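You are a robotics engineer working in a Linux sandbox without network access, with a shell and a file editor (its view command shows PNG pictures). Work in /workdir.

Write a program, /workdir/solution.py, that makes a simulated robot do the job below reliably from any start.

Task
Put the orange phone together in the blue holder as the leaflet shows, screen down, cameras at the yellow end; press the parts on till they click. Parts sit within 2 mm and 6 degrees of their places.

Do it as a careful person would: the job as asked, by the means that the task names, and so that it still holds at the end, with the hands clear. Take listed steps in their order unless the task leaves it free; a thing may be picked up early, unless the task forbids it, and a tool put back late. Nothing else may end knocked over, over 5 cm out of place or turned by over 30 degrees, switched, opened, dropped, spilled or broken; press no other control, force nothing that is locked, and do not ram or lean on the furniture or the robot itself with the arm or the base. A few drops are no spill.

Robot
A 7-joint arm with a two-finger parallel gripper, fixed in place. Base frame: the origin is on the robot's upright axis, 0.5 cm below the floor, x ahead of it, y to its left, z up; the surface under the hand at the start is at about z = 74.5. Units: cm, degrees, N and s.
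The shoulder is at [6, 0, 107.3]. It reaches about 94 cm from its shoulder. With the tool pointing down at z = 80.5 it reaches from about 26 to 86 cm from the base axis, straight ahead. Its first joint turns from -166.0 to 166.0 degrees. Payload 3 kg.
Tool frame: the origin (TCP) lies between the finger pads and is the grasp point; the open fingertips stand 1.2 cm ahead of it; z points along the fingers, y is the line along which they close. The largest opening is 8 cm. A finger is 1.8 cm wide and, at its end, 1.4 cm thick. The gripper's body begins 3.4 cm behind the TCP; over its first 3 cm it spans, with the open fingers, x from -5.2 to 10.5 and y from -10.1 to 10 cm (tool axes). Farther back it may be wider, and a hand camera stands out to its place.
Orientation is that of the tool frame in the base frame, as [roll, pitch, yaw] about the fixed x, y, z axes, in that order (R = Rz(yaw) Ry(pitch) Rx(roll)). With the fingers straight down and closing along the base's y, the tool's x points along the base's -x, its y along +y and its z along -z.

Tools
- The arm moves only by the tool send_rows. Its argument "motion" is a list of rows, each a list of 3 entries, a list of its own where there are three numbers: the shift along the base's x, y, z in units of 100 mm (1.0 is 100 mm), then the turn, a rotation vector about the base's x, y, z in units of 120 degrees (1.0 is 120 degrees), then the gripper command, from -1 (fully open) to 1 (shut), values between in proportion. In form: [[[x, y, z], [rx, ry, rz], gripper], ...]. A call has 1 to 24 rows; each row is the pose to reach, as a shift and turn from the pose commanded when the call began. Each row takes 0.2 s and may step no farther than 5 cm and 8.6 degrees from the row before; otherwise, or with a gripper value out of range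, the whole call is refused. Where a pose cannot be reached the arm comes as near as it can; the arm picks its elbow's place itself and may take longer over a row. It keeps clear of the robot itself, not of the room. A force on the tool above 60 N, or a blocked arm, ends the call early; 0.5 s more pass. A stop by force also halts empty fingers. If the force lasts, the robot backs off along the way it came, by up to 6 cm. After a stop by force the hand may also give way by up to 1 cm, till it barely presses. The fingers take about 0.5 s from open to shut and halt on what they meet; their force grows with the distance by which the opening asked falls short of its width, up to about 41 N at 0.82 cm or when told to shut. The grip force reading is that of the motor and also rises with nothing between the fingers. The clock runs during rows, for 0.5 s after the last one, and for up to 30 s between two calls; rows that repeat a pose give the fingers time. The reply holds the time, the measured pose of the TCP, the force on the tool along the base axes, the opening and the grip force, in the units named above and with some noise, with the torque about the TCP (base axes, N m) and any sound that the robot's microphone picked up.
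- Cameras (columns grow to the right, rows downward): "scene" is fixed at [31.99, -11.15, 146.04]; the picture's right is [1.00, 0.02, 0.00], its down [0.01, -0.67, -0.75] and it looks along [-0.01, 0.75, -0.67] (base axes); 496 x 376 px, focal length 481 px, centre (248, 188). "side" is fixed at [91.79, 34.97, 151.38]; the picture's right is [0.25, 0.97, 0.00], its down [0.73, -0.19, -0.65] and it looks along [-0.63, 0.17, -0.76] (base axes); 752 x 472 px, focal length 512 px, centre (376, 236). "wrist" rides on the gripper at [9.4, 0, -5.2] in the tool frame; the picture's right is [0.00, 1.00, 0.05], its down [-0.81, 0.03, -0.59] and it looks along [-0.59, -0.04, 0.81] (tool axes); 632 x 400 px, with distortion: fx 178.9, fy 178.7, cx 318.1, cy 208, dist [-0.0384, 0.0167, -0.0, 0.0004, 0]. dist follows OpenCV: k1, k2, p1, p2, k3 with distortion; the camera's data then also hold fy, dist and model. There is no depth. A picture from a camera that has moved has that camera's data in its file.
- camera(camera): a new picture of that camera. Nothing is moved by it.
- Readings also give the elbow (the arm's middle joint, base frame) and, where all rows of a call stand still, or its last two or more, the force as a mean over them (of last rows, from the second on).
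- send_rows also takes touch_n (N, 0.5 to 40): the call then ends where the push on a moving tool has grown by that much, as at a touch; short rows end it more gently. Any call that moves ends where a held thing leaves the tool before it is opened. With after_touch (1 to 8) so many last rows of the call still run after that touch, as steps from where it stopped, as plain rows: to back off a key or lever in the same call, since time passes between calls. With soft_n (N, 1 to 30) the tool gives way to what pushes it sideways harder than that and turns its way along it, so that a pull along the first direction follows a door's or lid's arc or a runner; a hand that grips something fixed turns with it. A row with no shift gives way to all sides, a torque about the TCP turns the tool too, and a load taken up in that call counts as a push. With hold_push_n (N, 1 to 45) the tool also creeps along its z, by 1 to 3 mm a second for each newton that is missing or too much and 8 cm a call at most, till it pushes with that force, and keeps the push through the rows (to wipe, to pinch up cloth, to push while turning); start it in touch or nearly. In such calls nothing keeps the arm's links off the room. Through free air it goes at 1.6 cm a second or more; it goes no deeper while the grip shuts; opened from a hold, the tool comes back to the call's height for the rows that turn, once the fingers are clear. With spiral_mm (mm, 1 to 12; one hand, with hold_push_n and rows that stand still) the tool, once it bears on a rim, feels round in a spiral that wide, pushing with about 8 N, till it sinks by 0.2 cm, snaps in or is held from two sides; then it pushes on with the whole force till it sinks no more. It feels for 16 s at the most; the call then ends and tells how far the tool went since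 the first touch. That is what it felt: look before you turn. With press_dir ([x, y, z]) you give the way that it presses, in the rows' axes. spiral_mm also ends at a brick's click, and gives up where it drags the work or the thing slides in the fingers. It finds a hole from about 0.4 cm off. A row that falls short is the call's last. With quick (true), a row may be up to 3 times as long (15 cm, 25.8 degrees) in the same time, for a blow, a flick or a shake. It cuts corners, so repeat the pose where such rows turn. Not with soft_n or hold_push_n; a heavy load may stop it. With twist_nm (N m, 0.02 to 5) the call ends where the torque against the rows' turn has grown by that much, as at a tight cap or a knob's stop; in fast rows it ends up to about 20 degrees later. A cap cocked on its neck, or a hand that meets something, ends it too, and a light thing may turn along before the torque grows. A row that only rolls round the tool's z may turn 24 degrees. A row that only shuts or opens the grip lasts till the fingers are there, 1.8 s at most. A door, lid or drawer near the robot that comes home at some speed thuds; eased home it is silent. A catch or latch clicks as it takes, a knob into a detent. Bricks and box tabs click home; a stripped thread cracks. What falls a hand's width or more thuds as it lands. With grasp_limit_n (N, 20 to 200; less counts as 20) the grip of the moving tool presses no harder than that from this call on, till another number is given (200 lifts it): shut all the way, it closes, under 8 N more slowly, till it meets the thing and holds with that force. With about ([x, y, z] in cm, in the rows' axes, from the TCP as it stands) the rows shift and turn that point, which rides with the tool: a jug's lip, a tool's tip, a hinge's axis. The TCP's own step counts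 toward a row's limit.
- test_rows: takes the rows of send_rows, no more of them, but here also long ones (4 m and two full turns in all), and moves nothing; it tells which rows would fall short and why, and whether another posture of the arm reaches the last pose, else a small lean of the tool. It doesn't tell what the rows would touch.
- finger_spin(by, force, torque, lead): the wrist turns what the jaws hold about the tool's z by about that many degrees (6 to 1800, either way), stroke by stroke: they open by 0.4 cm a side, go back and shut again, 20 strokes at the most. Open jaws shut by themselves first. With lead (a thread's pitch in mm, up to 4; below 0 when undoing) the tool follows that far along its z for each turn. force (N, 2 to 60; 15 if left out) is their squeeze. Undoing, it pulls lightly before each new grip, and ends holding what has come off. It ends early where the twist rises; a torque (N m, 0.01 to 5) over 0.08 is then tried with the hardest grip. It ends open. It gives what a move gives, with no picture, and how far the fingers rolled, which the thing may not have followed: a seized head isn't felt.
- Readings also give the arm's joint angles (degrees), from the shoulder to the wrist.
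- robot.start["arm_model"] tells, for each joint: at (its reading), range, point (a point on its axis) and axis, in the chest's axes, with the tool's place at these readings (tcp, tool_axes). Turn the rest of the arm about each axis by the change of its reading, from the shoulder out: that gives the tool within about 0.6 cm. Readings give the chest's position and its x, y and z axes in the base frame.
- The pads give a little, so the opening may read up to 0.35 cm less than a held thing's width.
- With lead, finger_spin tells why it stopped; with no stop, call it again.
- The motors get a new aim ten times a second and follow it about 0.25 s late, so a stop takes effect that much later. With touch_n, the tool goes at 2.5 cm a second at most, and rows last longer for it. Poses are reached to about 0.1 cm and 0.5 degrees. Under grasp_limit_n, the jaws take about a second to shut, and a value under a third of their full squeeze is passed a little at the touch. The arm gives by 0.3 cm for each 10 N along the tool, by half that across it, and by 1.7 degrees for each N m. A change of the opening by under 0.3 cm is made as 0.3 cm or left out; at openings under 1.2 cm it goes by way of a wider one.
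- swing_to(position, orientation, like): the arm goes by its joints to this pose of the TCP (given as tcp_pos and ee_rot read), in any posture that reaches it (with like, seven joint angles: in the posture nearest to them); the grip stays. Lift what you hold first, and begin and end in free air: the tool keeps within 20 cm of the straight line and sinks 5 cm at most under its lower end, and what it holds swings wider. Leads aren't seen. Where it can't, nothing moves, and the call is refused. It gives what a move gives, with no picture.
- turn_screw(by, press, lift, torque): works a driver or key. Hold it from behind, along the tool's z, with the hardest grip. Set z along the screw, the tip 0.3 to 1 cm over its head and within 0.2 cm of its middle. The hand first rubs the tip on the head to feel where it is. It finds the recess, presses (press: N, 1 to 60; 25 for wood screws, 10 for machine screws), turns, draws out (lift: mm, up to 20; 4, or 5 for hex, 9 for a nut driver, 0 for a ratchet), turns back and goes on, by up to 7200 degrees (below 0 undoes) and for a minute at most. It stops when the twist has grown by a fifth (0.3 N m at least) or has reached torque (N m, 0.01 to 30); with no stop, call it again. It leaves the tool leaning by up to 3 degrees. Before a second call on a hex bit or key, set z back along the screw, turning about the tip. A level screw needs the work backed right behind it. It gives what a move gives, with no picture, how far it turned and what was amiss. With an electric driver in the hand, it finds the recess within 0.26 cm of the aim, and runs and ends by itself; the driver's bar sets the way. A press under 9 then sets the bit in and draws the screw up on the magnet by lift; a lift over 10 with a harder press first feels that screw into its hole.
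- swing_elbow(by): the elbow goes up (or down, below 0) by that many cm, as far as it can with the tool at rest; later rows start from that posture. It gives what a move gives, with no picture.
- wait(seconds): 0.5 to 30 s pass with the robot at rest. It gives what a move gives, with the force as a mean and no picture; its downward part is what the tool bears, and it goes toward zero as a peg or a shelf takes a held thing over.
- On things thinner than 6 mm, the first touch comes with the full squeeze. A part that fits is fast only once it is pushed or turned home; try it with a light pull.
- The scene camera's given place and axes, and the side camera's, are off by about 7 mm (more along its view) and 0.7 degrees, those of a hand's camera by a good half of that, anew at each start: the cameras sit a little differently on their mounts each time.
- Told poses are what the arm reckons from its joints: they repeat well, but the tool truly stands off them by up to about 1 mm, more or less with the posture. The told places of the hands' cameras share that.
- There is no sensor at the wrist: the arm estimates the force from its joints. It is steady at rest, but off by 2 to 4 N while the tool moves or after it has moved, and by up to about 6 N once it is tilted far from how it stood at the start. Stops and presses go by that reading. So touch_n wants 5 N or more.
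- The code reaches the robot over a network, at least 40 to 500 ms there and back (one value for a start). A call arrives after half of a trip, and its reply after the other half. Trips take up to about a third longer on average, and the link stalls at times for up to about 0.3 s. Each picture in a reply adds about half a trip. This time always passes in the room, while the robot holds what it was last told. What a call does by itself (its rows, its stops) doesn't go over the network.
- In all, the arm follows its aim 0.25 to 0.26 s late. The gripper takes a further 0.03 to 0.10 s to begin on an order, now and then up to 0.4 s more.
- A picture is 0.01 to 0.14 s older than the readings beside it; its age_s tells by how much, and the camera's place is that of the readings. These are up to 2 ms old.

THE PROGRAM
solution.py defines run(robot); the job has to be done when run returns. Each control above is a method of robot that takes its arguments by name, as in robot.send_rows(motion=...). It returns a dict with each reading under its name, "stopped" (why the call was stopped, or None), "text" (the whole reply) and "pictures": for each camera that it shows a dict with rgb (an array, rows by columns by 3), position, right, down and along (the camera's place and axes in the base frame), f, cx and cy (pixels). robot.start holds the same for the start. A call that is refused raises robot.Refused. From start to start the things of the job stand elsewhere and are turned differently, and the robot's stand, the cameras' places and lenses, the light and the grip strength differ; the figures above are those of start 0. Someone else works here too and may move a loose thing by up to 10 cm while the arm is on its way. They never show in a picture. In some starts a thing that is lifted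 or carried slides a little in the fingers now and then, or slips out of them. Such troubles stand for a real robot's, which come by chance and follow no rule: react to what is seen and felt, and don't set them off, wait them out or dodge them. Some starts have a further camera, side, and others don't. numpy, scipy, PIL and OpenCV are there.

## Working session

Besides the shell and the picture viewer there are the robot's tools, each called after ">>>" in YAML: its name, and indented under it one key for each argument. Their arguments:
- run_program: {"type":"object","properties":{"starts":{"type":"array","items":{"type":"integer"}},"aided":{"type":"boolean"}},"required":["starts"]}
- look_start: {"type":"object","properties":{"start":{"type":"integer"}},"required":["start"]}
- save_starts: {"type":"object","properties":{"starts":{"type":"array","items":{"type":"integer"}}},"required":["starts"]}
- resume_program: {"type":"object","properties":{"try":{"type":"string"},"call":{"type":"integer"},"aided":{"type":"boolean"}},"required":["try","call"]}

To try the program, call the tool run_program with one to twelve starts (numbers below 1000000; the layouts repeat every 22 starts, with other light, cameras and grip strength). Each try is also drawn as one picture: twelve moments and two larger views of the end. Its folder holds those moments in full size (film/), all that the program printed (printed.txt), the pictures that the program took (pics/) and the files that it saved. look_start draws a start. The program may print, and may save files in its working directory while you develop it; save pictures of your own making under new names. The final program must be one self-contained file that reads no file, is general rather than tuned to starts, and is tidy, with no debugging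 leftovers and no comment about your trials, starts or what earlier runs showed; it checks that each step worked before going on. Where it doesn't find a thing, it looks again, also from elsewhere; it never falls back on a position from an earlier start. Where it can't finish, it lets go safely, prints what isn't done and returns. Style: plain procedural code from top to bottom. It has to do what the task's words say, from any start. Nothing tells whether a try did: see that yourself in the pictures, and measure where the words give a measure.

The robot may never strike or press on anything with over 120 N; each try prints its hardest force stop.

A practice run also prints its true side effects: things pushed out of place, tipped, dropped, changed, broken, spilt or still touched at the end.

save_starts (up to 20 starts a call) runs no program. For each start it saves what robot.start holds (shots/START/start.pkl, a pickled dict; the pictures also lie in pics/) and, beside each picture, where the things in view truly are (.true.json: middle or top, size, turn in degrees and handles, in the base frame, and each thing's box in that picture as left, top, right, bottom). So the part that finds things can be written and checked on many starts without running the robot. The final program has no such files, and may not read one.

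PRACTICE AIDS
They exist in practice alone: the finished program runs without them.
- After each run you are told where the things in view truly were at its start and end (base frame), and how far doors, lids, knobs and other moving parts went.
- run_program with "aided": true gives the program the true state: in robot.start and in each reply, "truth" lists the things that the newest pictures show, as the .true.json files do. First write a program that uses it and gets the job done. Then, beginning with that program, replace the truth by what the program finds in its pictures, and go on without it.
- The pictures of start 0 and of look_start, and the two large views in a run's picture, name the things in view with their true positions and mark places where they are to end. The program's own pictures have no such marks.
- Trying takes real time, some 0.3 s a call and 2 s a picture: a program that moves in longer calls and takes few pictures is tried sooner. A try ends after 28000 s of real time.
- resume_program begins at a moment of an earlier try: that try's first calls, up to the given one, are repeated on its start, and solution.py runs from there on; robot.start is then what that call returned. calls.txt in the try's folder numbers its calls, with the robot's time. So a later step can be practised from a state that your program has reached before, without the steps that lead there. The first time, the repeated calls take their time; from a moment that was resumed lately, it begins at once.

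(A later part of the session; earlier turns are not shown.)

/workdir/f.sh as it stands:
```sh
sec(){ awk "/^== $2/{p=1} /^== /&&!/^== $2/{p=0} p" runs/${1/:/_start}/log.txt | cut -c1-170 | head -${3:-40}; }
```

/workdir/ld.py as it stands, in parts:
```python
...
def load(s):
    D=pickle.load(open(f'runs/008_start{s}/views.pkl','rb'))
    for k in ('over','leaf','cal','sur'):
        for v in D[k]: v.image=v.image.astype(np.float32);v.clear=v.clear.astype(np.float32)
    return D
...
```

```bash
cd /workdir && . ./f.sh; sec 060:3002 "charge board" 400 | grep -v "gf \|sight" | cut -c1-150 | awk 'NR<=34 || NR>=75' | head -70
```

```text
== charge board call 189 t 290.2
  phone 42 0.1 -0.1 0.09 share 0.98
  loc 43  U0.99/0.80 D0.30/0.29 x0.39/0.44 U~0.97/0.79 D~0.34/0.34 (58.28 33.07 75.02) 178.0 tilt 0   T[58.3, 33.1] 178/0 z[75.0, 75.6]
  take 204 off -0.4 0.2 0.5 open 2.14/2.27 lean 0 wrist -34
  letgo 209 -0.1 0.6 0.0 [0.9, -1.3, 1.0]
  phone 44 0.1 -0.1 -0.01 share 0.80
  loc 45  U0.22/0.33 D0.18/0.17 x0.29/0.29 U~0.17/0.27 D~0.18/0.18 (39.91 38.94 74.64) 119.5 tilt 90   T[41.4, 46.8] -144/7 z[78.4, 79.3]
  loc 47  U0.34/0.39 D0.06/0.06 x0.19/0.19 U~0.27/0.37 D~-0.09/-0.09 (45.97 44.75 74.39) -54.2 tilt 0   T[42.4, 51.3] -131/6 z[78.5, 79.3]
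  loc 49  U0.29/0.39 D-0.04/-0.05 x0.49/0.49 U~0.22/0.33 D~-0.08/-0.08 (44.88 45.08 75.35) 126.1 tilt 90   T[41.3, 52.1] -130/6 z[78.5, 79.3]
  loc 50  U0.44/0.45 D0.09/0.09 x0.21/0.21 U~0.31/0.38 D~0.38/0.37 (48.40 47.47 74.06) 126.9 tilt 0 miss 2.0 -8.2 -21.0 -179.0  T[42.7, 52.1] -131/5 z
  loc 51  U0.40/0.45 D0.49/0.49 x0.55/0.55 U~0.40/0.44 D~0.50/0.50 (45.78 45.60 74.64) 126.1 tilt 90   T[44.6, 53.3] -132/5 z[78.6, 79.4]
  loc 53  U0.35/0.38 D0.28/0.27 x0.38/0.38 U~0.29/0.36 D~0.22/0.22 (54.51 39.28 75.49) 56.5 tilt 90   T[51.2, 48.8] -138/4 z[78.5, 79.3]
  loc 55  U0.28/0.38 D0.24/0.23 x0.36/0.40 U~0.28/0.42 D~0.01/0.01 (53.17 56.09 75.43) 30.5 tilt 90   T[52.3, 64.9] -130/6 z[78.4, 79.5]
  loc 57  U0.38/0.40 D0.47/0.47 x0.16/0.16 U~0.36/0.37 D~0.51/0.50 (46.71 45.96 76.37) 122.6 tilt 168   T[44.6, 51.3] -133/3 z[78.4, 79.2]
  loc 58  U0.42/0.44 D0.48/0.47 x0.42/0.41 U~0.44/0.44 D~0.52/0.52 (46.90 46.05 76.28) 127.5 tilt 176 miss 4.5 -28.8 1.1 -178.5  T[44.5, 52.9] -132/3 
  loc 59  U0.38/0.41 D0.47/0.46 x0.39/0.39 U~0.37/0.42 D~0.52/0.52 (46.65 45.83 76.57) -50.4 tilt 171   T[43.2, 51.9] -132/3 z[80.2, 80.9]
  loc 61  U0.30/0.38 D0.26/0.26 x0.55/0.55 U~0.27/0.34 D~-0.01/-0.01 (46.01 45.49 74.64) 125.8 tilt 90   T[40.0, 53.8] -128/3 z[78.4, 79.1]
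  loc 62  U0.38/0.42 D0.13/0.13 x0.49/0.55 U~0.31/0.37 D~0.54/0.53 (46.64 46.16 76.26) 124.9 tilt 168   T[43.8, 52.5] -131/2 z[78.4, 79.1]
  loc 63  U0.44/0.46 D0.49/0.48 x0.43/0.43 U~0.42/0.44 D~0.49/0.48 (46.43 45.95 76.68) -53.9 tilt 180   T[43.0, 52.0] -131/2 z[80.2, 80.8]
  loc 65  U0.23/0.39 D0.33/0.33 x0.36/0.35 U~0.21/0.37 D~0.07/0.06 (42.17 54.89 75.40) -163.8 tilt 90   T[42.8, 58.8] -127/2 z[78.4, 79.1]
  loc 67  U0.44/0.46 D0.15/0.14 x0.45/0.45 U~0.26/0.36 D~0.52/0.51 (46.33 46.44 76.28) 122.9 tilt 166   T[43.1, 57.0] -144/12 z[73.5, 74.9]
  loc 68  U0.43/0.43 D0.45/0.45 x0.43/0.42 U~0.42/0.44 D~0.49/0.48 (46.58 46.29 76.47) -55.5 tilt 177   T[43.1, 57.0] -144/12 z[73.5, 74.9]
  loc 69  U0.42/0.44 D0.50/0.49 x0.36/0.35 U~0.39/0.42 D~0.48/0.48 (46.60 46.05 76.61) 122.5 tilt 180   T[43.1, 57.0] -144/12 z[73.5, 74.9]
  loc 71  U0.27/0.36 D0.35/0.34 x0.45/0.50 U~0.27/0.40 D~0.35/0.34 (52.83 46.51 75.60) 36.8 tilt 90   T[43.1, 57.0] -144/12 z[73.5, 74.9]
  loc 72  U0.27/0.40 D0.34/0.34 x0.59/0.51 U~0.27/0.37 D~0.34/0.33 (54.91 47.98 75.22) -143.5 tilt 90   T[43.1, 57.0] -144/12 z[73.5, 74.9]
  loc 73  U0.28/0.38 D0.46/0.46 x0.43/0.41 U~0.34/0.40 D~0.23/0.22 (56.02 49.16 75.05) 35.7 tilt 180   T[43.1, 57.0] -144/12 z[73.5, 74.9]
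  loc 75  U0.25/0.36 D0.24/0.24 x0.33/0.32 U~0.32/0.35 D~-0.01/-0.01 (53.73 36.91 75.42) 114.4 tilt 90   T[43.1, 57.0] -144/12 z[73.5, 74.9]
  loc 77  U0.33/0.41 D0.29/0.29 x0.46/0.53 U~0.32/0.41 D~0.24/0.23 (58.75 48.62 75.43) 36.0 tilt 90   T[43.1, 57.0] -144/12 z[73.5, 74.9]
  loc 78  U0.46/0.42 D0.26/0.26 x0.46/0.53 U~0.42/0.40 D~-0.02/-0.02 (57.61 49.86 75.68) 35.5 tilt 90   T[43.1, 57.0] -144/12 z[73.5, 74.9]
  loc 79  U0.29/0.39 D0.44/0.43 x0.62/0.54 U~0.35/0.39 D~0.38/0.37 (56.26 49.08 75.68) -143.9 tilt 90   T[43.1, 57.0] -144/12 z[73.5, 74.9]
  loc 81  U0.40/0.42 D0.27/0.27 x0.70/0.70 U~0.44/0.39 D~-0.04/-0.05 (57.58 42.31 75.35) 60.9 tilt 90   T[43.1, 57.0] -144/12 z[73.5, 74.9]
  loc 82  U0.30/0.37 D0.27/0.26 x0.49/0.48 U~0.23/0.34 D~-0.14/-0.14 (55.97 44.78 75.30) -144.0 tilt 90   T[43.1, 57.0] -144/12 z[73.5, 74.9]
  loc 83  U0.38/0.41 D-0.00/-0.01 x0.52/0.52 U~0.29/0.35 D~-0.02/-0.02 (54.48 47.72 75.50) -144.4 tilt 90   T[43.1, 57.0] -144/12 z[73.5, 74.9]
  loc 85  U0.25/0.38 D0.37/0.37 x0.62/0.57 U~0.19/0.31 D~0.34/0.33 (52.36 55.09 75.59) 36.0 tilt 90   T[43.1, 57.0] -144/12 z[73.5, 74.9]
  take 584 off -0.9 2.2 2.5 open 1.67/2.27 lean 0 wrist 157
  letgo 584 -137.9 110.7 6.2 [-0.8, 1.0, 22.5]
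  ** 588 charge board: it is not in the fingers
  phone 143 -0.1 0.0 0.05 share 0.90
  loc 144  U0.71/0.58 D0.00/-0.00 x0.40/0.48 U~0.92/0.76 D~0.18/0.18 (43.23 56.80 73.85) -149.4 tilt 13   T[43.2, 56.7] -148/13 z[73.5, 74.9]
  take 609 off -1.3 -0.5 1.0 open 5.37/5.43 lean 13 wrist 64
  letgo 614 0.0 0.8 0.2 [0.5, 0.1, 1.7]
  phone 145 0.0 -0.1 -0.04 share 0.91
  loc 146  U0.20/0.33 D0.28/0.27 x0.37/0.37 U~0.09/0.22 D~0.16/0.16 (44.00 37.30 76.79) 128.2 tilt 90   T[38.9, 33.6] -49/0 z[73.5, 74.1]
  loc 148  U0.41/0.42 D0.03/0.02 x0.21/0.20 U~0.28/0.37 D~0.53/0.53 (46.27 45.92 76.39) -58.9 tilt 171   T[38.9, 33.6] -49/0 z[73.5, 74.1]
  loc 149  U0.39/0.42 D0.50/0.49 x0.40/0.39 U~0.40/0.41 D~0.44/0.44 (46.61 46.34 76.78) 125.8 tilt 180   T[38.9, 33.6] -49/0 z[73.5, 74.1]
  loc 150  U0.44/0.46 D0.46/0.46 x0.04/0.03 U~0.44/0.44 D~0.55/0.55 (46.41 46.11 76.66) 123.2 tilt 172   T[38.9, 33.6] -49/0 z[73.5, 74.1]
  loc 152  U0.30/0.38 D0.27/0.26 x0.18/0.17 U~0.33/0.35 D~-0.11/-0.11 (45.64 44.52 74.76) -42.3 tilt 28   T[38.9, 33.6] -49/0 z[73.5, 74.1]
  loc 154  U0.30/0.38 D0.26/0.25 x0.23/0.23 U~0.11/0.26 D~0.30/0.29 (56.15 38.50 73.91) 61.0 tilt 0   T[38.9, 33.6] -49/0 z[73.5, 74.1]
  loc 156  U0.41/0.43 D0.48/0.48 x0.25/0.25 U~0.30/0.36 D~0.49/0.49 (46.47 46.22 76.38) -58.1 tilt 164   T[38.9, 33.6] -49/0 z[73.5, 74.1]
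  loc 157  U0.42/0.43 D0.44/0.44 x0.36/0.36 U~0.43/0.43 D~0.44/0.43 (46.79 46.17 76.36) 126.1 tilt 180 miss 3.1 -29.0 2.0 -179.9  T[38.9, 33.6] -49/0 
  loc 159  U0.41/0.43 D0.51/0.50 x0.21/0.20 U~0.30/0.39 D~0.52/0.52 (46.67 45.94 76.38) 123.0 tilt 168   T[38.9, 33.6] -49/0 z[73.5, 74.1]
  loc 160  U0.45/0.45 D0.50/0.49 x0.44/0.43 U~0.37/0.43 D~0.57/0.57 (46.60 46.35 76.37) -55.9 tilt 177 miss 0.5 -29.5 2.0 -1.9  T[38.9, 33.6] -49/0 z[
  loc 161  U0.39/0.43 D0.46/0.46 x0.41/0.41 U~0.36/0.42 D~0.47/0.46 (46.55 46.12 76.60) 123.1 tilt 154   T[38.9, 33.6] -49/0 z[73.5, 74.1]
  loc 163  U0.99/0.80 D0.27/0.26 x0.36/0.36 U~0.98/0.80 D~-0.05/-0.06 (38.96 33.60 73.51) -48.2 tilt 0   T[38.9, 33.6] -49/0 z[73.5, 74.1]
  take 689 off 0.2 -0.3 0.3 open 5.37/5.43 lean 0 wrist -4
  hand 164  | 0.63 y1.0 r1.2 | 0.56 y0.6 r-0.8 (48.93 48.24 77.16) -54.1  T[48.9, 48.2] -54/1 z[77.1, 77.8]
  letgo 702 0.4 0.4 1.1 [-0.6, -0.3, 2.1]
  phone 165 0.3 0.5 -0.12 share 0.93
  seat charge board: 0.93/0.72 0.5 -0.1 1.0 0.3 T 0.1 -0.6 0.0 0
  touch 713 1.1 lean 0
    ! 717 ['heard: snap'] (49.01 48.14 77.66) -144.1
  push 719  12/-1:0.9 21/-0:0.8 30/0:0.7 37/-1:-0.4 42/-1:-0.4 2/-1:0.6
```

```bash
cd /workdir && sed -n 118,240p src/4_vision.py; sed -n 381,461p src/4_vision.py
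```

```text
def drawing_of(name, way):
    """The drawing of a thing that lies this way up. All faces but the top are plain."""
    if way == UPRIGHT:
        return DRAWINGS[name]
    (body, *rest), (turned, _), faces = DRAWINGS[name], lying(name, way), []
    blocks = [patch for patch in rest
              if patch.wall and not paint([body], np.array([patch.x, patch.y])).any()]
    for patch in (body, *blocks, *(patch for patch in rest if patch in SHELL_HOLES)):
        x, y, z = apply(turned, (patch.x, patch.y, patch.z - patch.wall / 2))
        size = np.abs(turned[:3, :3]).round() @ (patch.width, patch.length, max(patch.wall, 0.06))
        faces.append(Patch(x, y, *size[:2], patch.radius * (way == UPSIDE_DOWN), z + size[2] / 2,
                           patch.colour))
    return tuple(faces)


def face_of(drawing):
    """The middle of the face on which most of a drawing's pattern lies."""
    return np.array([0, 0, next(patch.z for patch in drawing if patch.sharp)])


def radius_of(name):
    return np.hypot(DRAWINGS[name][0].width, DRAWINGS[name][0].length) / 2


def size_of(name):
    """The size of the box round a part."""
    return np.max([(2 * abs(patch.x) + patch.width, 2 * abs(patch.y) + patch.length, patch.z)
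                   for patch in DRAWINGS[name]], 0)


def lying(name, turn, scale=1.0):
    """For a part that is turned over like this: its pose on the ground, and its size as it lies."""
    size = scale * size_of(name)
    turned = np.abs(apply(make_pose(turn=turn), size))
    return make_pose((0, 0, turned[2] / 2), turn) @ make_pose((0, 0, -size[2] / 2)), turned


def ways_to_lie(name):
    """The ways up in which a part can rest and that can be told apart."""
    return [way for way in WAYS_UP[:4] if lying(name, way)[1][2] < 4
            and (way != UPSIDE_DOWN or len(DRAWINGS[name]) > 1)]


def period_of(name, way):
    """The turn after which a thing that lies this way up looks the same again."""
    if way not in FLAT_WAYS:
        return 180
    return PARTS[name].period if name in PARTS else 360


def way_up(pose):
    """Which of the ways to lie a part is nearest to."""
    return max(WAYS_UP, key=lambda turn: make_pose(turn=turn)[2, :3] @ pose[2, :3])


@lru_cache(None)
def templates(name, way):
    """The cell size at which a thing is searched for, and its looks at every turn."""
    radius = radius_of(name)
    cell = 0.07 if radius < 1.5 else 0.12 if radius < 4 else 0.22
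    grid = square_grid(1.3 * radius + 2 * cell, cell)
    size = len(grid)
    fine = square_grid((3 * size - 1) / 2 * cell / 3, cell / 3)
    period = period_of(name, way)
    looks = []
    for yaw in np.arange(0, period, 10 if radius < 2.5 else 5):
        colours = paint(drawing_of(name, way), apply(level_pose((0, 0, 0), -yaw), fine))
        inside = np.float32(colours.any(-1))
        colours[inside == 0] = GREY
        inside, colours = (cv2.resize(cv2.GaussianBlur(image, (0, 0), 1.5), (size, size),
                                      interpolation=cv2.INTER_AREA) for image in (inside, colours))
        body, reach = np.float32(inside > 0.7), np.float32(inside > 0.01)
        tones = shades(colours)
        edges = edge_field(tones) * reach
        tones[..., 0] -= tones[body > 0, 0].mean()
        tones = np.moveaxis(tones, -1, 0) * body
        layers = [*edges / np.linalg.norm(edges), *tones / np.linalg.norm(tones), reach, body]
        looks.append((wrap(yaw, period), np.float16(layers)))
    return cell, looks


def search(view, name, scale, plane, radius, way=UPRIGHT, turn=90):
    """The best match (score up to 1, pose) for a thing that lies in the x-y plane of a pose.

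    It is within radius of that pose and, lengthwise, turned from it by no more than turn.
    """
    drawing, (cell, looks) = drawing_of(name, way), templates(name, way)
    margin = looks[0][1].shape[-1] // 2
    grid = square_grid(radius / scale + margin * cell, cell) * scale
    pixels = project(view, apply(plane, grid + scale * face_of(drawing)))
    fine = sample(view.image, cv2.resize(pixels, None, fx=2, fy=2))
    tones = shades(cv2.resize(fine, pixels.shape[:2], interpolation=cv2.INTER_AREA))
    seen = cv2.erode(np.float32(sample(view.clear, pixels) > 0.99), None)
    allowed = sample(view.unknown, pixels[margin:-margin, margin:-margin]) if way != UPRIGHT else 1
    tone_weight = 0.5 if way == UPRIGHT or np.ptp(drawing[0].colour) else 0
    edges = edge_field(tones) * seen
    tones = np.moveaxis(tones - np.float32([tones[..., 0].mean(), 0, 0]), -1, 0)
    size = [fft.next_fast_len(len(grid), True)] * 2
    spectra = fft.rfft2(np.concatenate(
        [edges, tones, [(edges ** 2).sum(0), (tones ** 2).sum(0), seen]]), size)
    count = len(grid) - 2 * margin
    best = (0, plane)
    for yaw, look in looks:
        if abs(wrap(yaw, 180)) > turn:
            continue
        kernel = np.conj(fft.rfft2(np.float32(look), size))
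        both = spectra[:7] * kernel
        sums = [both[:2].sum(0), both[2:5].sum(0), both[5], both[6],
                spectra[2] * kernel[6], spectra[7] * kernel[6]]
        edge, tone, edge_power, tone_power, brightness, visible = (
            fft.irfft2(np.array(sums), size)[:, :count, :count])
        area = np.count_nonzero(look[6])
        edge /= np.sqrt(np.maximum(edge_power, 0) + 0.01 * area)
        tone /= np.sqrt(np.maximum(tone_power - brightness ** 2 / area, 0) + 0.002 * area)
        scores = (edge + tone_weight * (tone - edge)) * (visible > 0.85 * area) * allowed
        row, column = np.unravel_index(scores.argmax(), scores.shape)
        if scores[row, column] > best[0]:
            best = scores[row, column], plane @ level_pose(grid[row + margin, column + margin], yaw)
    return best


@lru_cache(None)
def edge_model(patches):
def face_model(name):
    """A grid of points on a part's top, which of them belong to it, and its shades there."""
    grid = square_grid(1.3 * radius_of(name), radius_of(name) / 40)
    grid[..., 2] = paint([patch._replace(colour=patch.z) for patch in DRAWINGS[name]], grid)[..., 0]
    colours = paint(DRAWINGS[name], grid)
    return grid, cv2.erode(np.float32(colours.any(-1)), None), shades(colours)


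def likeness(view, name, scale, pose):
    """How well the pattern on a part's top agrees with a view, from -1 to 1."""
    grid, inside, drawn = face_model(name)
    pixels = project(view, apply(pose, grid * scale))
    weight = inside * sample(view.clear, pixels)

    def blurred(tones, blur):
        return (cv2.GaussianBlur(tones * weight[..., None], (0, 0), blur)
                / (cv2.GaussianBlur(weight, (0, 0), blur)[..., None] + 1e-6))

    def details(tones):
        return unit(((blurred(tones, 1) - blurred(tones, 6)) * weight[..., None]).ravel())

    return details(drawn) @ details(shades(sample(view.image, pixels)))


def faintest_side(views, patch, scale, pose):
    """The contrast across the one of a patch's four sides that shows least."""
    points, normals = outline(patch, 0.05)
    sides = np.array([normals @ direction(yaw) > 0.7 for yaw in range(0, 360, 90)])
    places = apply(pose, scale * np.array([points - 0.1 * normals, points + 0.1 * normals]))
    steps = [np.subtract(*shades(sample(view.image, project(view, places)))) for view in views]
    return (np.linalg.norm(sides @ steps, axis=-1).max(0) / sides.sum(1)).min()


def search_both(views, name, way, scale, plane, radius, turn=90):
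    """Search two views. Gives the mean score, and each match moved to where the two rays meet."""
    face, eyes = scale * face_of(drawing_of(name, way)), [view.pose[:3, 3] for view in views]
    scores, poses = zip(*(search(view, name, scale, plane, radius, way, turn) for view in views))
    ray, other = (unit(apply(pose, face) - eye) for pose, eye in zip(poses, eyes))
    meeting = eyes[0] + meeting_depth(eyes[1] - eyes[0], ray, other) * ray
    if (abs(unit(np.cross(ray, other)) @ (eyes[1] - eyes[0])) < 0.3 + 0.1 * radius_of(name)
            and abs(meeting[2] - apply(plane, face)[2]) < 3):
        poses = [make_pose(meeting - apply(pose, face)) @ pose for pose in poses]
    return np.mean(scores), poses[::1 if scores[0] > scores[1] else -1]


def find_tilt(views, name, way, scale, pose):
    """Tilt a match this way and that for as long as it gets better."""
    radius = 0.4 + 0.1 * radius_of(name)
    for step in (16, 16, 12, 8, 4):
        tilted = [pose @ make_pose(turn=step * direction(yaw)) for yaw in range(0, 360, 60)]
        _, (pose, _) = max((search_both(views, name, way, scale, plane, radius, 10)
                            for plane in (pose, *tilted)), key=first)
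    return pose


def locate(views, name, way, scale, centre, tilted):
    """The best match in two views for a part that lies this way up, level or tilted, near a point.

    Gives its merit, which also counts the pattern on the top, a confidence up to 1, and the pose
    of the plane on which it rests.
    """
    _, guesses = search_both(views, name, way, scale, level_pose(centre), 2.5)
    if tilted:
        guesses = [find_tilt(views, name, way, scale, guesses[0])] * 2
    matches = [search(view, name, scale, guess, 0.8, way) for view, guess in zip(views, guesses)]
    changes = [np.eye(4)]
    if way not in FLAT_WAYS or PARTS[name].period == 360:
        changes += [level_pose((0, 0, 0), 180)]
    if DRAWINGS[name][0].length > 4 * DRAWINGS[name][0].width:
        changes += [level_pose((0, along, 0)) for along in (-0.4, 0.4)]
    tilt, results = 10 if tilted else 1, []
    for (score, guess), change in product(matches, changes):
        share, pose = fit(views, drawing_of(name, way), scale, guess @ change,
                          (0.3, 0.3, 0.3, tilt, tilt, 6))
        part = pose @ lying(name, way, scale)[0]
        pattern = sum(likeness(view, name, scale, part) - 0.2 for view in views
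                      if relative(part, view.pose)[2, 3] > 1) / 2
        if len(DRAWINGS[name]) == 1:
            pattern = 0.15 * (way == UPRIGHT)
        results.append(((score + share) / 2 + pattern, (score + share) / 2, pose))
    return max(results, key=first)
```

```bash
cd /workdir && . ./f.sh; sec 060:3002 "charge board" 400 | grep -B2 -A3 "take" | cut -c1-150 | head -24; cat t43.py; sed -n 200,215p runs/060_start3002/calls.txt | cut -c1-200; python - <<'E'
import pickle,cv2,numpy as np
L=pickle.load(open('runs/060_start3002/log.pkl','rb'))
ims=[cv2.imdecode(L[i]['views'][0].image,1)[...,::-1] for i in (44,47)]
cv2.imwrite('v/a.png',np.hstack(ims))
E
```

```text
  phone 42 0.1 -0.1 0.09 share 0.98
  loc 43  U0.99/0.80 D0.30/0.29 x0.39/0.44 U~0.97/0.79 D~0.34/0.34 (58.28 33.07 75.02) 178.0 tilt 0   T[58.3, 33.1] 178/0 z[75.0, 75.6]
  take 204 off -0.4 0.2 0.5 open 2.14/2.27 lean 0 wrist -34
  letgo 209 -0.1 0.6 0.0 [0.9, -1.3, 1.0]
   gf [(2.14, 20.0), (2.24, 0.2), (2.82, 0.1), (2.82, 0.0)]
  phone 44 0.1 -0.1 -0.01 share 0.80
--
  sight 139 0.63 (43.2 56.7) 0.51 (45.4 46.2) 0.52 (46.5 47.0)
  loc 140  U0.61/0.60 D0.33/0.32 x0.56/0.64 U~0.96/0.77 D~0.05/0.04 (43.10 56.97 73.84) -142.8 tilt 13   T[43.1, 57.0] -144/12 z[73.5, 74.9]
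  take 552 off -0.1 0.1 11.6 open 5.78/5.43 lean 13 wrist 71
  letgo 552 -103.7 108.5 14.6 [-0.5, -0.7, 1.0]
   gf [(5.47, 0.0), (5.88, 0.1), (7.07, 0.1), (7.07, 0.0)]
  ** 556 charge board: the fingers met something beside it
  phone 141 -0.1 0.1 0.03 share 0.96
  loc 142  U0.75/0.60 D0.26/0.25 x0.42/0.42 U~0.93/0.75 D~0.25/0.25 (43.14 56.97 73.88) -146.4 tilt 0   T[43.1, 57.0] -144/12 z[73.5, 74.9]
  take 584 off -0.9 2.2 2.5 open 1.67/2.27 lean 0 wrist 157
  letgo 584 -137.9 110.7 6.2 [-0.8, 1.0, 22.5]
   gf [(1.43, 0.1), (1.73, 0.0), (2.31, 0.1), (2.31, 0.1)]
  ** 588 charge board: it is not in the fingers
  phone 143 -0.1 0.0 0.05 share 0.90
  loc 144  U0.71/0.58 D0.00/-0.00 x0.40/0.48 U~0.92/0.76 D~0.18/0.18 (43.23 56.80 73.85) -149.4 tilt 13   T[43.2, 56.7] -148/13 z[73.5, 74.9]
  take 609 off -1.3 -0.5 1.0 open 5.37/5.43 lean 13 wrist 64
  letgo 614 0.0 0.8 0.2 [0.5, 0.1, 1.7]
   gf [(5.37, 19.9), (5.47, 0.2), (6.56, 0.1), (6.56, 0.0)]
from sl import *
L=loadlog(sys.argv[1]);ims=[]
for i in sys.argv[2].split(','):
    l=L[int(i)]
    for v in views(l): ims.append(crop(v,l['pose'],l['name'],l['scale'],500,R=float(sys.argv[3])))
mont(ims,2 if len(ims)<5 else 4,'v/a.png',1 if len(ims)<5 else .62,['']*len(ims))
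200 310.9 s send_rows
201 312.4 s send_rows
202 314.4 s send_rows
203 315.5 s send_rows
204 315.6 s camera
205 317.0 s send_rows
206 321.6 s send_rows
207 324.3 s send_rows
208 325.7 s send_rows
209 328.3 s send_rows
210 329.2 s send_rows
211 330.7 s send_rows
212 331.8 s send_rows
213 334.4 s send_rows
214 337.6 s send_rows
215 337.6 s camera
```

View /workdir/v/a.png

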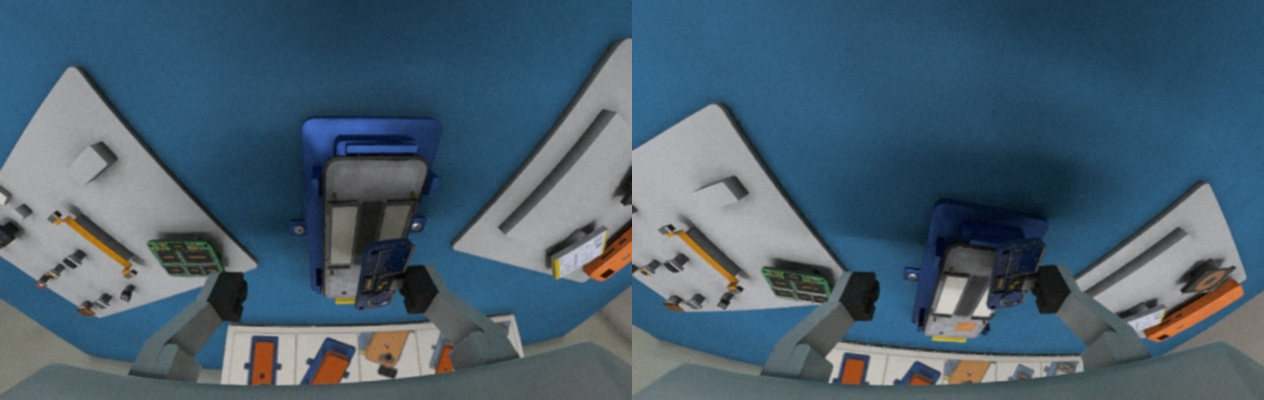

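```bash
cd /workdir && sed -n 41,130p src/1_head.py; sed -n 53,68p src/4_vision.py; python - <<'E'
import pickle,cv2,numpy as np
L=pickle.load(open('runs/060_start3002/log.pkl','rb'))
ims=[cv2.resize(cv2.imdecode(L[i]['views'][0].image,1)[220:340,340:460,::-1],None,fx=4,fy=4,interpolation=cv2.INTER_CUBIC) for i in (45,53,65)]
cv2.imwrite('v/a.png',np.clip(np.hstack(ims)*1.7,0,255))
E
```

```text
SHELL_HOLES = (Patch(-0.99, 5.52, 3.0, 1.45, 0.3, 1.15, DARK), disc(0, 2.55, 1.0, 1.15, GREY))

DRAWINGS = {
    "holder": (
        Patch(0, 0, 8.7, 17.8, 0.8, -1.5, BLUE, 0.6, False),
        Patch(0, 8.25, 7.6, 0.9, 0.2, -1.5, YELLOW, sharp=False),
        disc(-4.78, 0, 0.76, -1.78, WHITE),
        disc(4.78, 0, 0.76, -1.78, WHITE),
        Patch(0, 0, 4.48, 12.8, 0.3, 0, DARK),
        Patch(0, 7.2, 4.0, 0.7, 0, 0.5, YELLOW, sharp=False)),
    "screen frame": (
        Patch(0, 0, 6.0, 13.6, 0.9, 0.4, DARK, 0.4, False),
        Patch(0, 0, 5.65, 13.15, 0.8, 0.4, STEEL, sharp=False),
        Patch(0, -1.08, 5.5, 6.1, 0, 0.6, DARK, sharp=False),
        Patch(0, -1.08, 5.65, 4.2, 0, 0.4, STEEL, sharp=False),
        Patch(0, -1.08, 5.2, 5.8, 0, 0.4, GREY, sharp=False),
        Patch(-1.65, -1.08, 1.515, 5.225, 0, 0.4, WHITE),
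        Patch(1.65, -1.08, 1.515, 5.225, 0, 0.4, WHITE),
        Patch(0, -1.08, 1.17, 5.86, 0, 0.4, DARK),
        Patch(-0.95, 3.94, 1.8, 1.92, 0.2, 0.4, COPPER),
        disc(1.055, 5.66, 0.43, 0.4, DARK)),
    "charge board": (
        Patch(0, 0, 5.4, 2.2, 0.5, 0.24, BLUE, 0.24),
        disc(-1.525, -0.27, 1.5, 0.34, STEEL),
        disc(-1.525, -0.27, 1.3, 0.34, BLUE),
        Patch(1.56, -0.28, 1.9, 1.7, 0, 0.34, STEEL, sharp=False),
        Patch(1.56, -0.28, 1.7, 1.5, 0, 0.34, BLUE, sharp=False),
        Patch(0, 0.65, 1.4, 0.65, 0, 0.3, NAVY, sharp=False),
        Patch(0, 0.65, 0.72, 0.16, 0, 0.24, GOLD),
        Patch(0, -0.77, 0.85, 0.65, 0, 0.57, STEEL, sharp=False)),
    "main board": (
        Patch(0, 0, 5.4, 4.4, 0.5, 0.24, GREEN, 0.24),
        *socket(-1.72, 1.22, 1.3, 1.3), *socket(-0.15, 1.22, 1.1, 1.1),
        *socket(1.68, 1.22, 1.5, 0.9), *socket(-1.11, -0.5, 2.4, 1.4),
        *socket(1.415, -0.5, 1.6, 1.4),
        Patch(0, -1.8, 1.45, 0.7, 0, 0.3, BLACK, sharp=False),
        Patch(0, -1.8, 0.72, 0.16, 0, 0.24, GOLD)),
    "flex strip": (
        Patch(0, 0, 1.1, 6.0, 0, 0.06, AMBER),
        *[Patch(0, y, 1.2, 0.53, 0, 0.72, STEEL, 0.3) for y in (-3.58, 3.58)],
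        *[Patch(0, y, 1.1, 0.42, 0, 0.72, AMBER) for y in (-3.15, 3.15)]),
    "earpiece": (
        Patch(0, 0, 1.5, 0.9, 0, 0.42, BLACK, 0.42),
        Patch(0, 0, 1.22, 0.58, 0.24, 0.44, WHITE),
        Patch(0, 0, 0.9, 0.36, 0, 0.44, STEEL, sharp=False)),
    "memory module": (
        Patch(0, 0, 1.6, 1.4, 0, 0.36, STEEL, 0.36),
        *[Patch(x, y, 0.11, 0.3, 0, 0.36, BLACK) for x in (-0.4, 0, 0.4) for y in (-0.3, 0.3)]),
    "heat spreader": (
        Patch(0, 0, 2.4, 1.4, 0, 0.3, COPPER, 0.3),),
    "small camera": (
        Patch(0, 0, 1.1, 1.1, 0, 0.42, STEEL, 0.42, False),
        Patch(0, 0, 1.0, 1.0, 0.1, 0.46, GOLD),
        disc(0, 0, 0.68, 0.58, BLACK, 0.12),
        disc(0, 0, 0.45, 0.6, NAVY, sharp=False)),
    "large camera": (
        Patch(0, 0, 1.3, 1.3, 0, 0.42, STEEL, 0.42, False),
        Patch(0, 0, 1.2, 1.2, 0.15, 0.46, DARK),
        disc(0, 0, 0.6, 0.6, NAVY)),
    "loudspeaker": (
        Patch(0, 0, 1.6, 1.4, 0, 0.48, WHITE, 0.48),
        Patch(0, 0, 1.24, 1.04, 0.31, 0.5, DARK),
        Patch(0, 0, 0.81, 0.62, 0.28, 0.52, STEEL)),
    "vibration motor": (
        disc(0, 0, 1.2, 0.42, STEEL, 0.42, False),
        disc(0, 0, 0.9, 0.45, RED)),
    "battery": (
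        Patch(0, 0, 5.16, 5.76, 0, 0.56, YELLOW, 0.56),
        Patch(0, -0.085, 5.16, 5.16, 0, 0.56, WHITE),
        *[Patch(*mark, 0, 0.56, STEEL, sharp=False) for mark in (
            (0.3, -2.1, 0.85, 0.7), (1.55, -1.92, 0.8, 0.8), (0, 0.58, 2.4, 0.3),
            (-1.85, 0.58, 0.7, 0.4), (-1.45, 2.2, 1.4, 0.2), (1.35, 2.2, 1.4, 0.2))]),
    "charging coil": (
        Patch(0, 0, 5.56, 4.0, 0.1, 0.44, BLACK),
        disc(0, 0, 3.52, 0.45, COPPER),
        disc(0, 0, 1.45, 0.45, BLACK)),
    "back shell": (
        Patch(0, 0, 6.0, 13.6, 0.9, 1.15, RUST, 1.0),
        Patch(0, 0, 5.94, 13.54, 0.87, 1.15, ORANGE), *SHELL_HOLES),
    "fingerprint reader": (
        disc(0, 0, 1.4, 0.36, STEEL, 0.2, False),
        disc(0, 0, 1.12, 0.38, BLACK)),
    "lens cover": (
        Patch(0, 0, 3.5, 2.0, 0.5, 0.38, BLACK, 0.22),
        *[disc(x, 0, d, 0.41, colour) for x in (-0.785, 0.785)
          for d, colour in ((1.02, STEEL), (0.83, NAVY))]),
}
HOLDER_STOPS = (*[Patch(x, y, 0.6, 1.3, 0, 0.5, BLUE) for x in (-3.4, 3.4) for y in (-5, 5)],
                Patch(0, -7.2, 4.0, 0.7, 0, 0.5, BLUE))
def hide_box(view, pose, low, high):
    """Mark the pixels that a box covers as not to be used; in pieces, as the lens bends edges."""
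    size = np.subtract(high, low) / (6, 6, 1)
    for x, y in product(range(6), repeat=2):
        corners = low + size * list(product((x, x + 1), (y, y + 1), (0, 1)))
        pixels = np.int32(np.round(project(view, apply(pose, corners))))
        cv2.fillConvexPoly(view.clear, cv2.convexHull(pixels), 0)


def rule_out(view, points):
    """Mark the pixels round these points: what is there is known not to be an overturned part."""
    for point in points:
        radius = 0.45 * view.focal[0] / np.linalg.norm(point - view.pose[:3, 3])
        cv2.circle(view.unknown, np.int32(np.round(project(view, point))), round(radius), 0, -1)

[ WARN:0@0.143] global loadsave.cpp:1063 imwrite_ Unsupported depth image for selected encoder is fallbacked to CV_8U.
```

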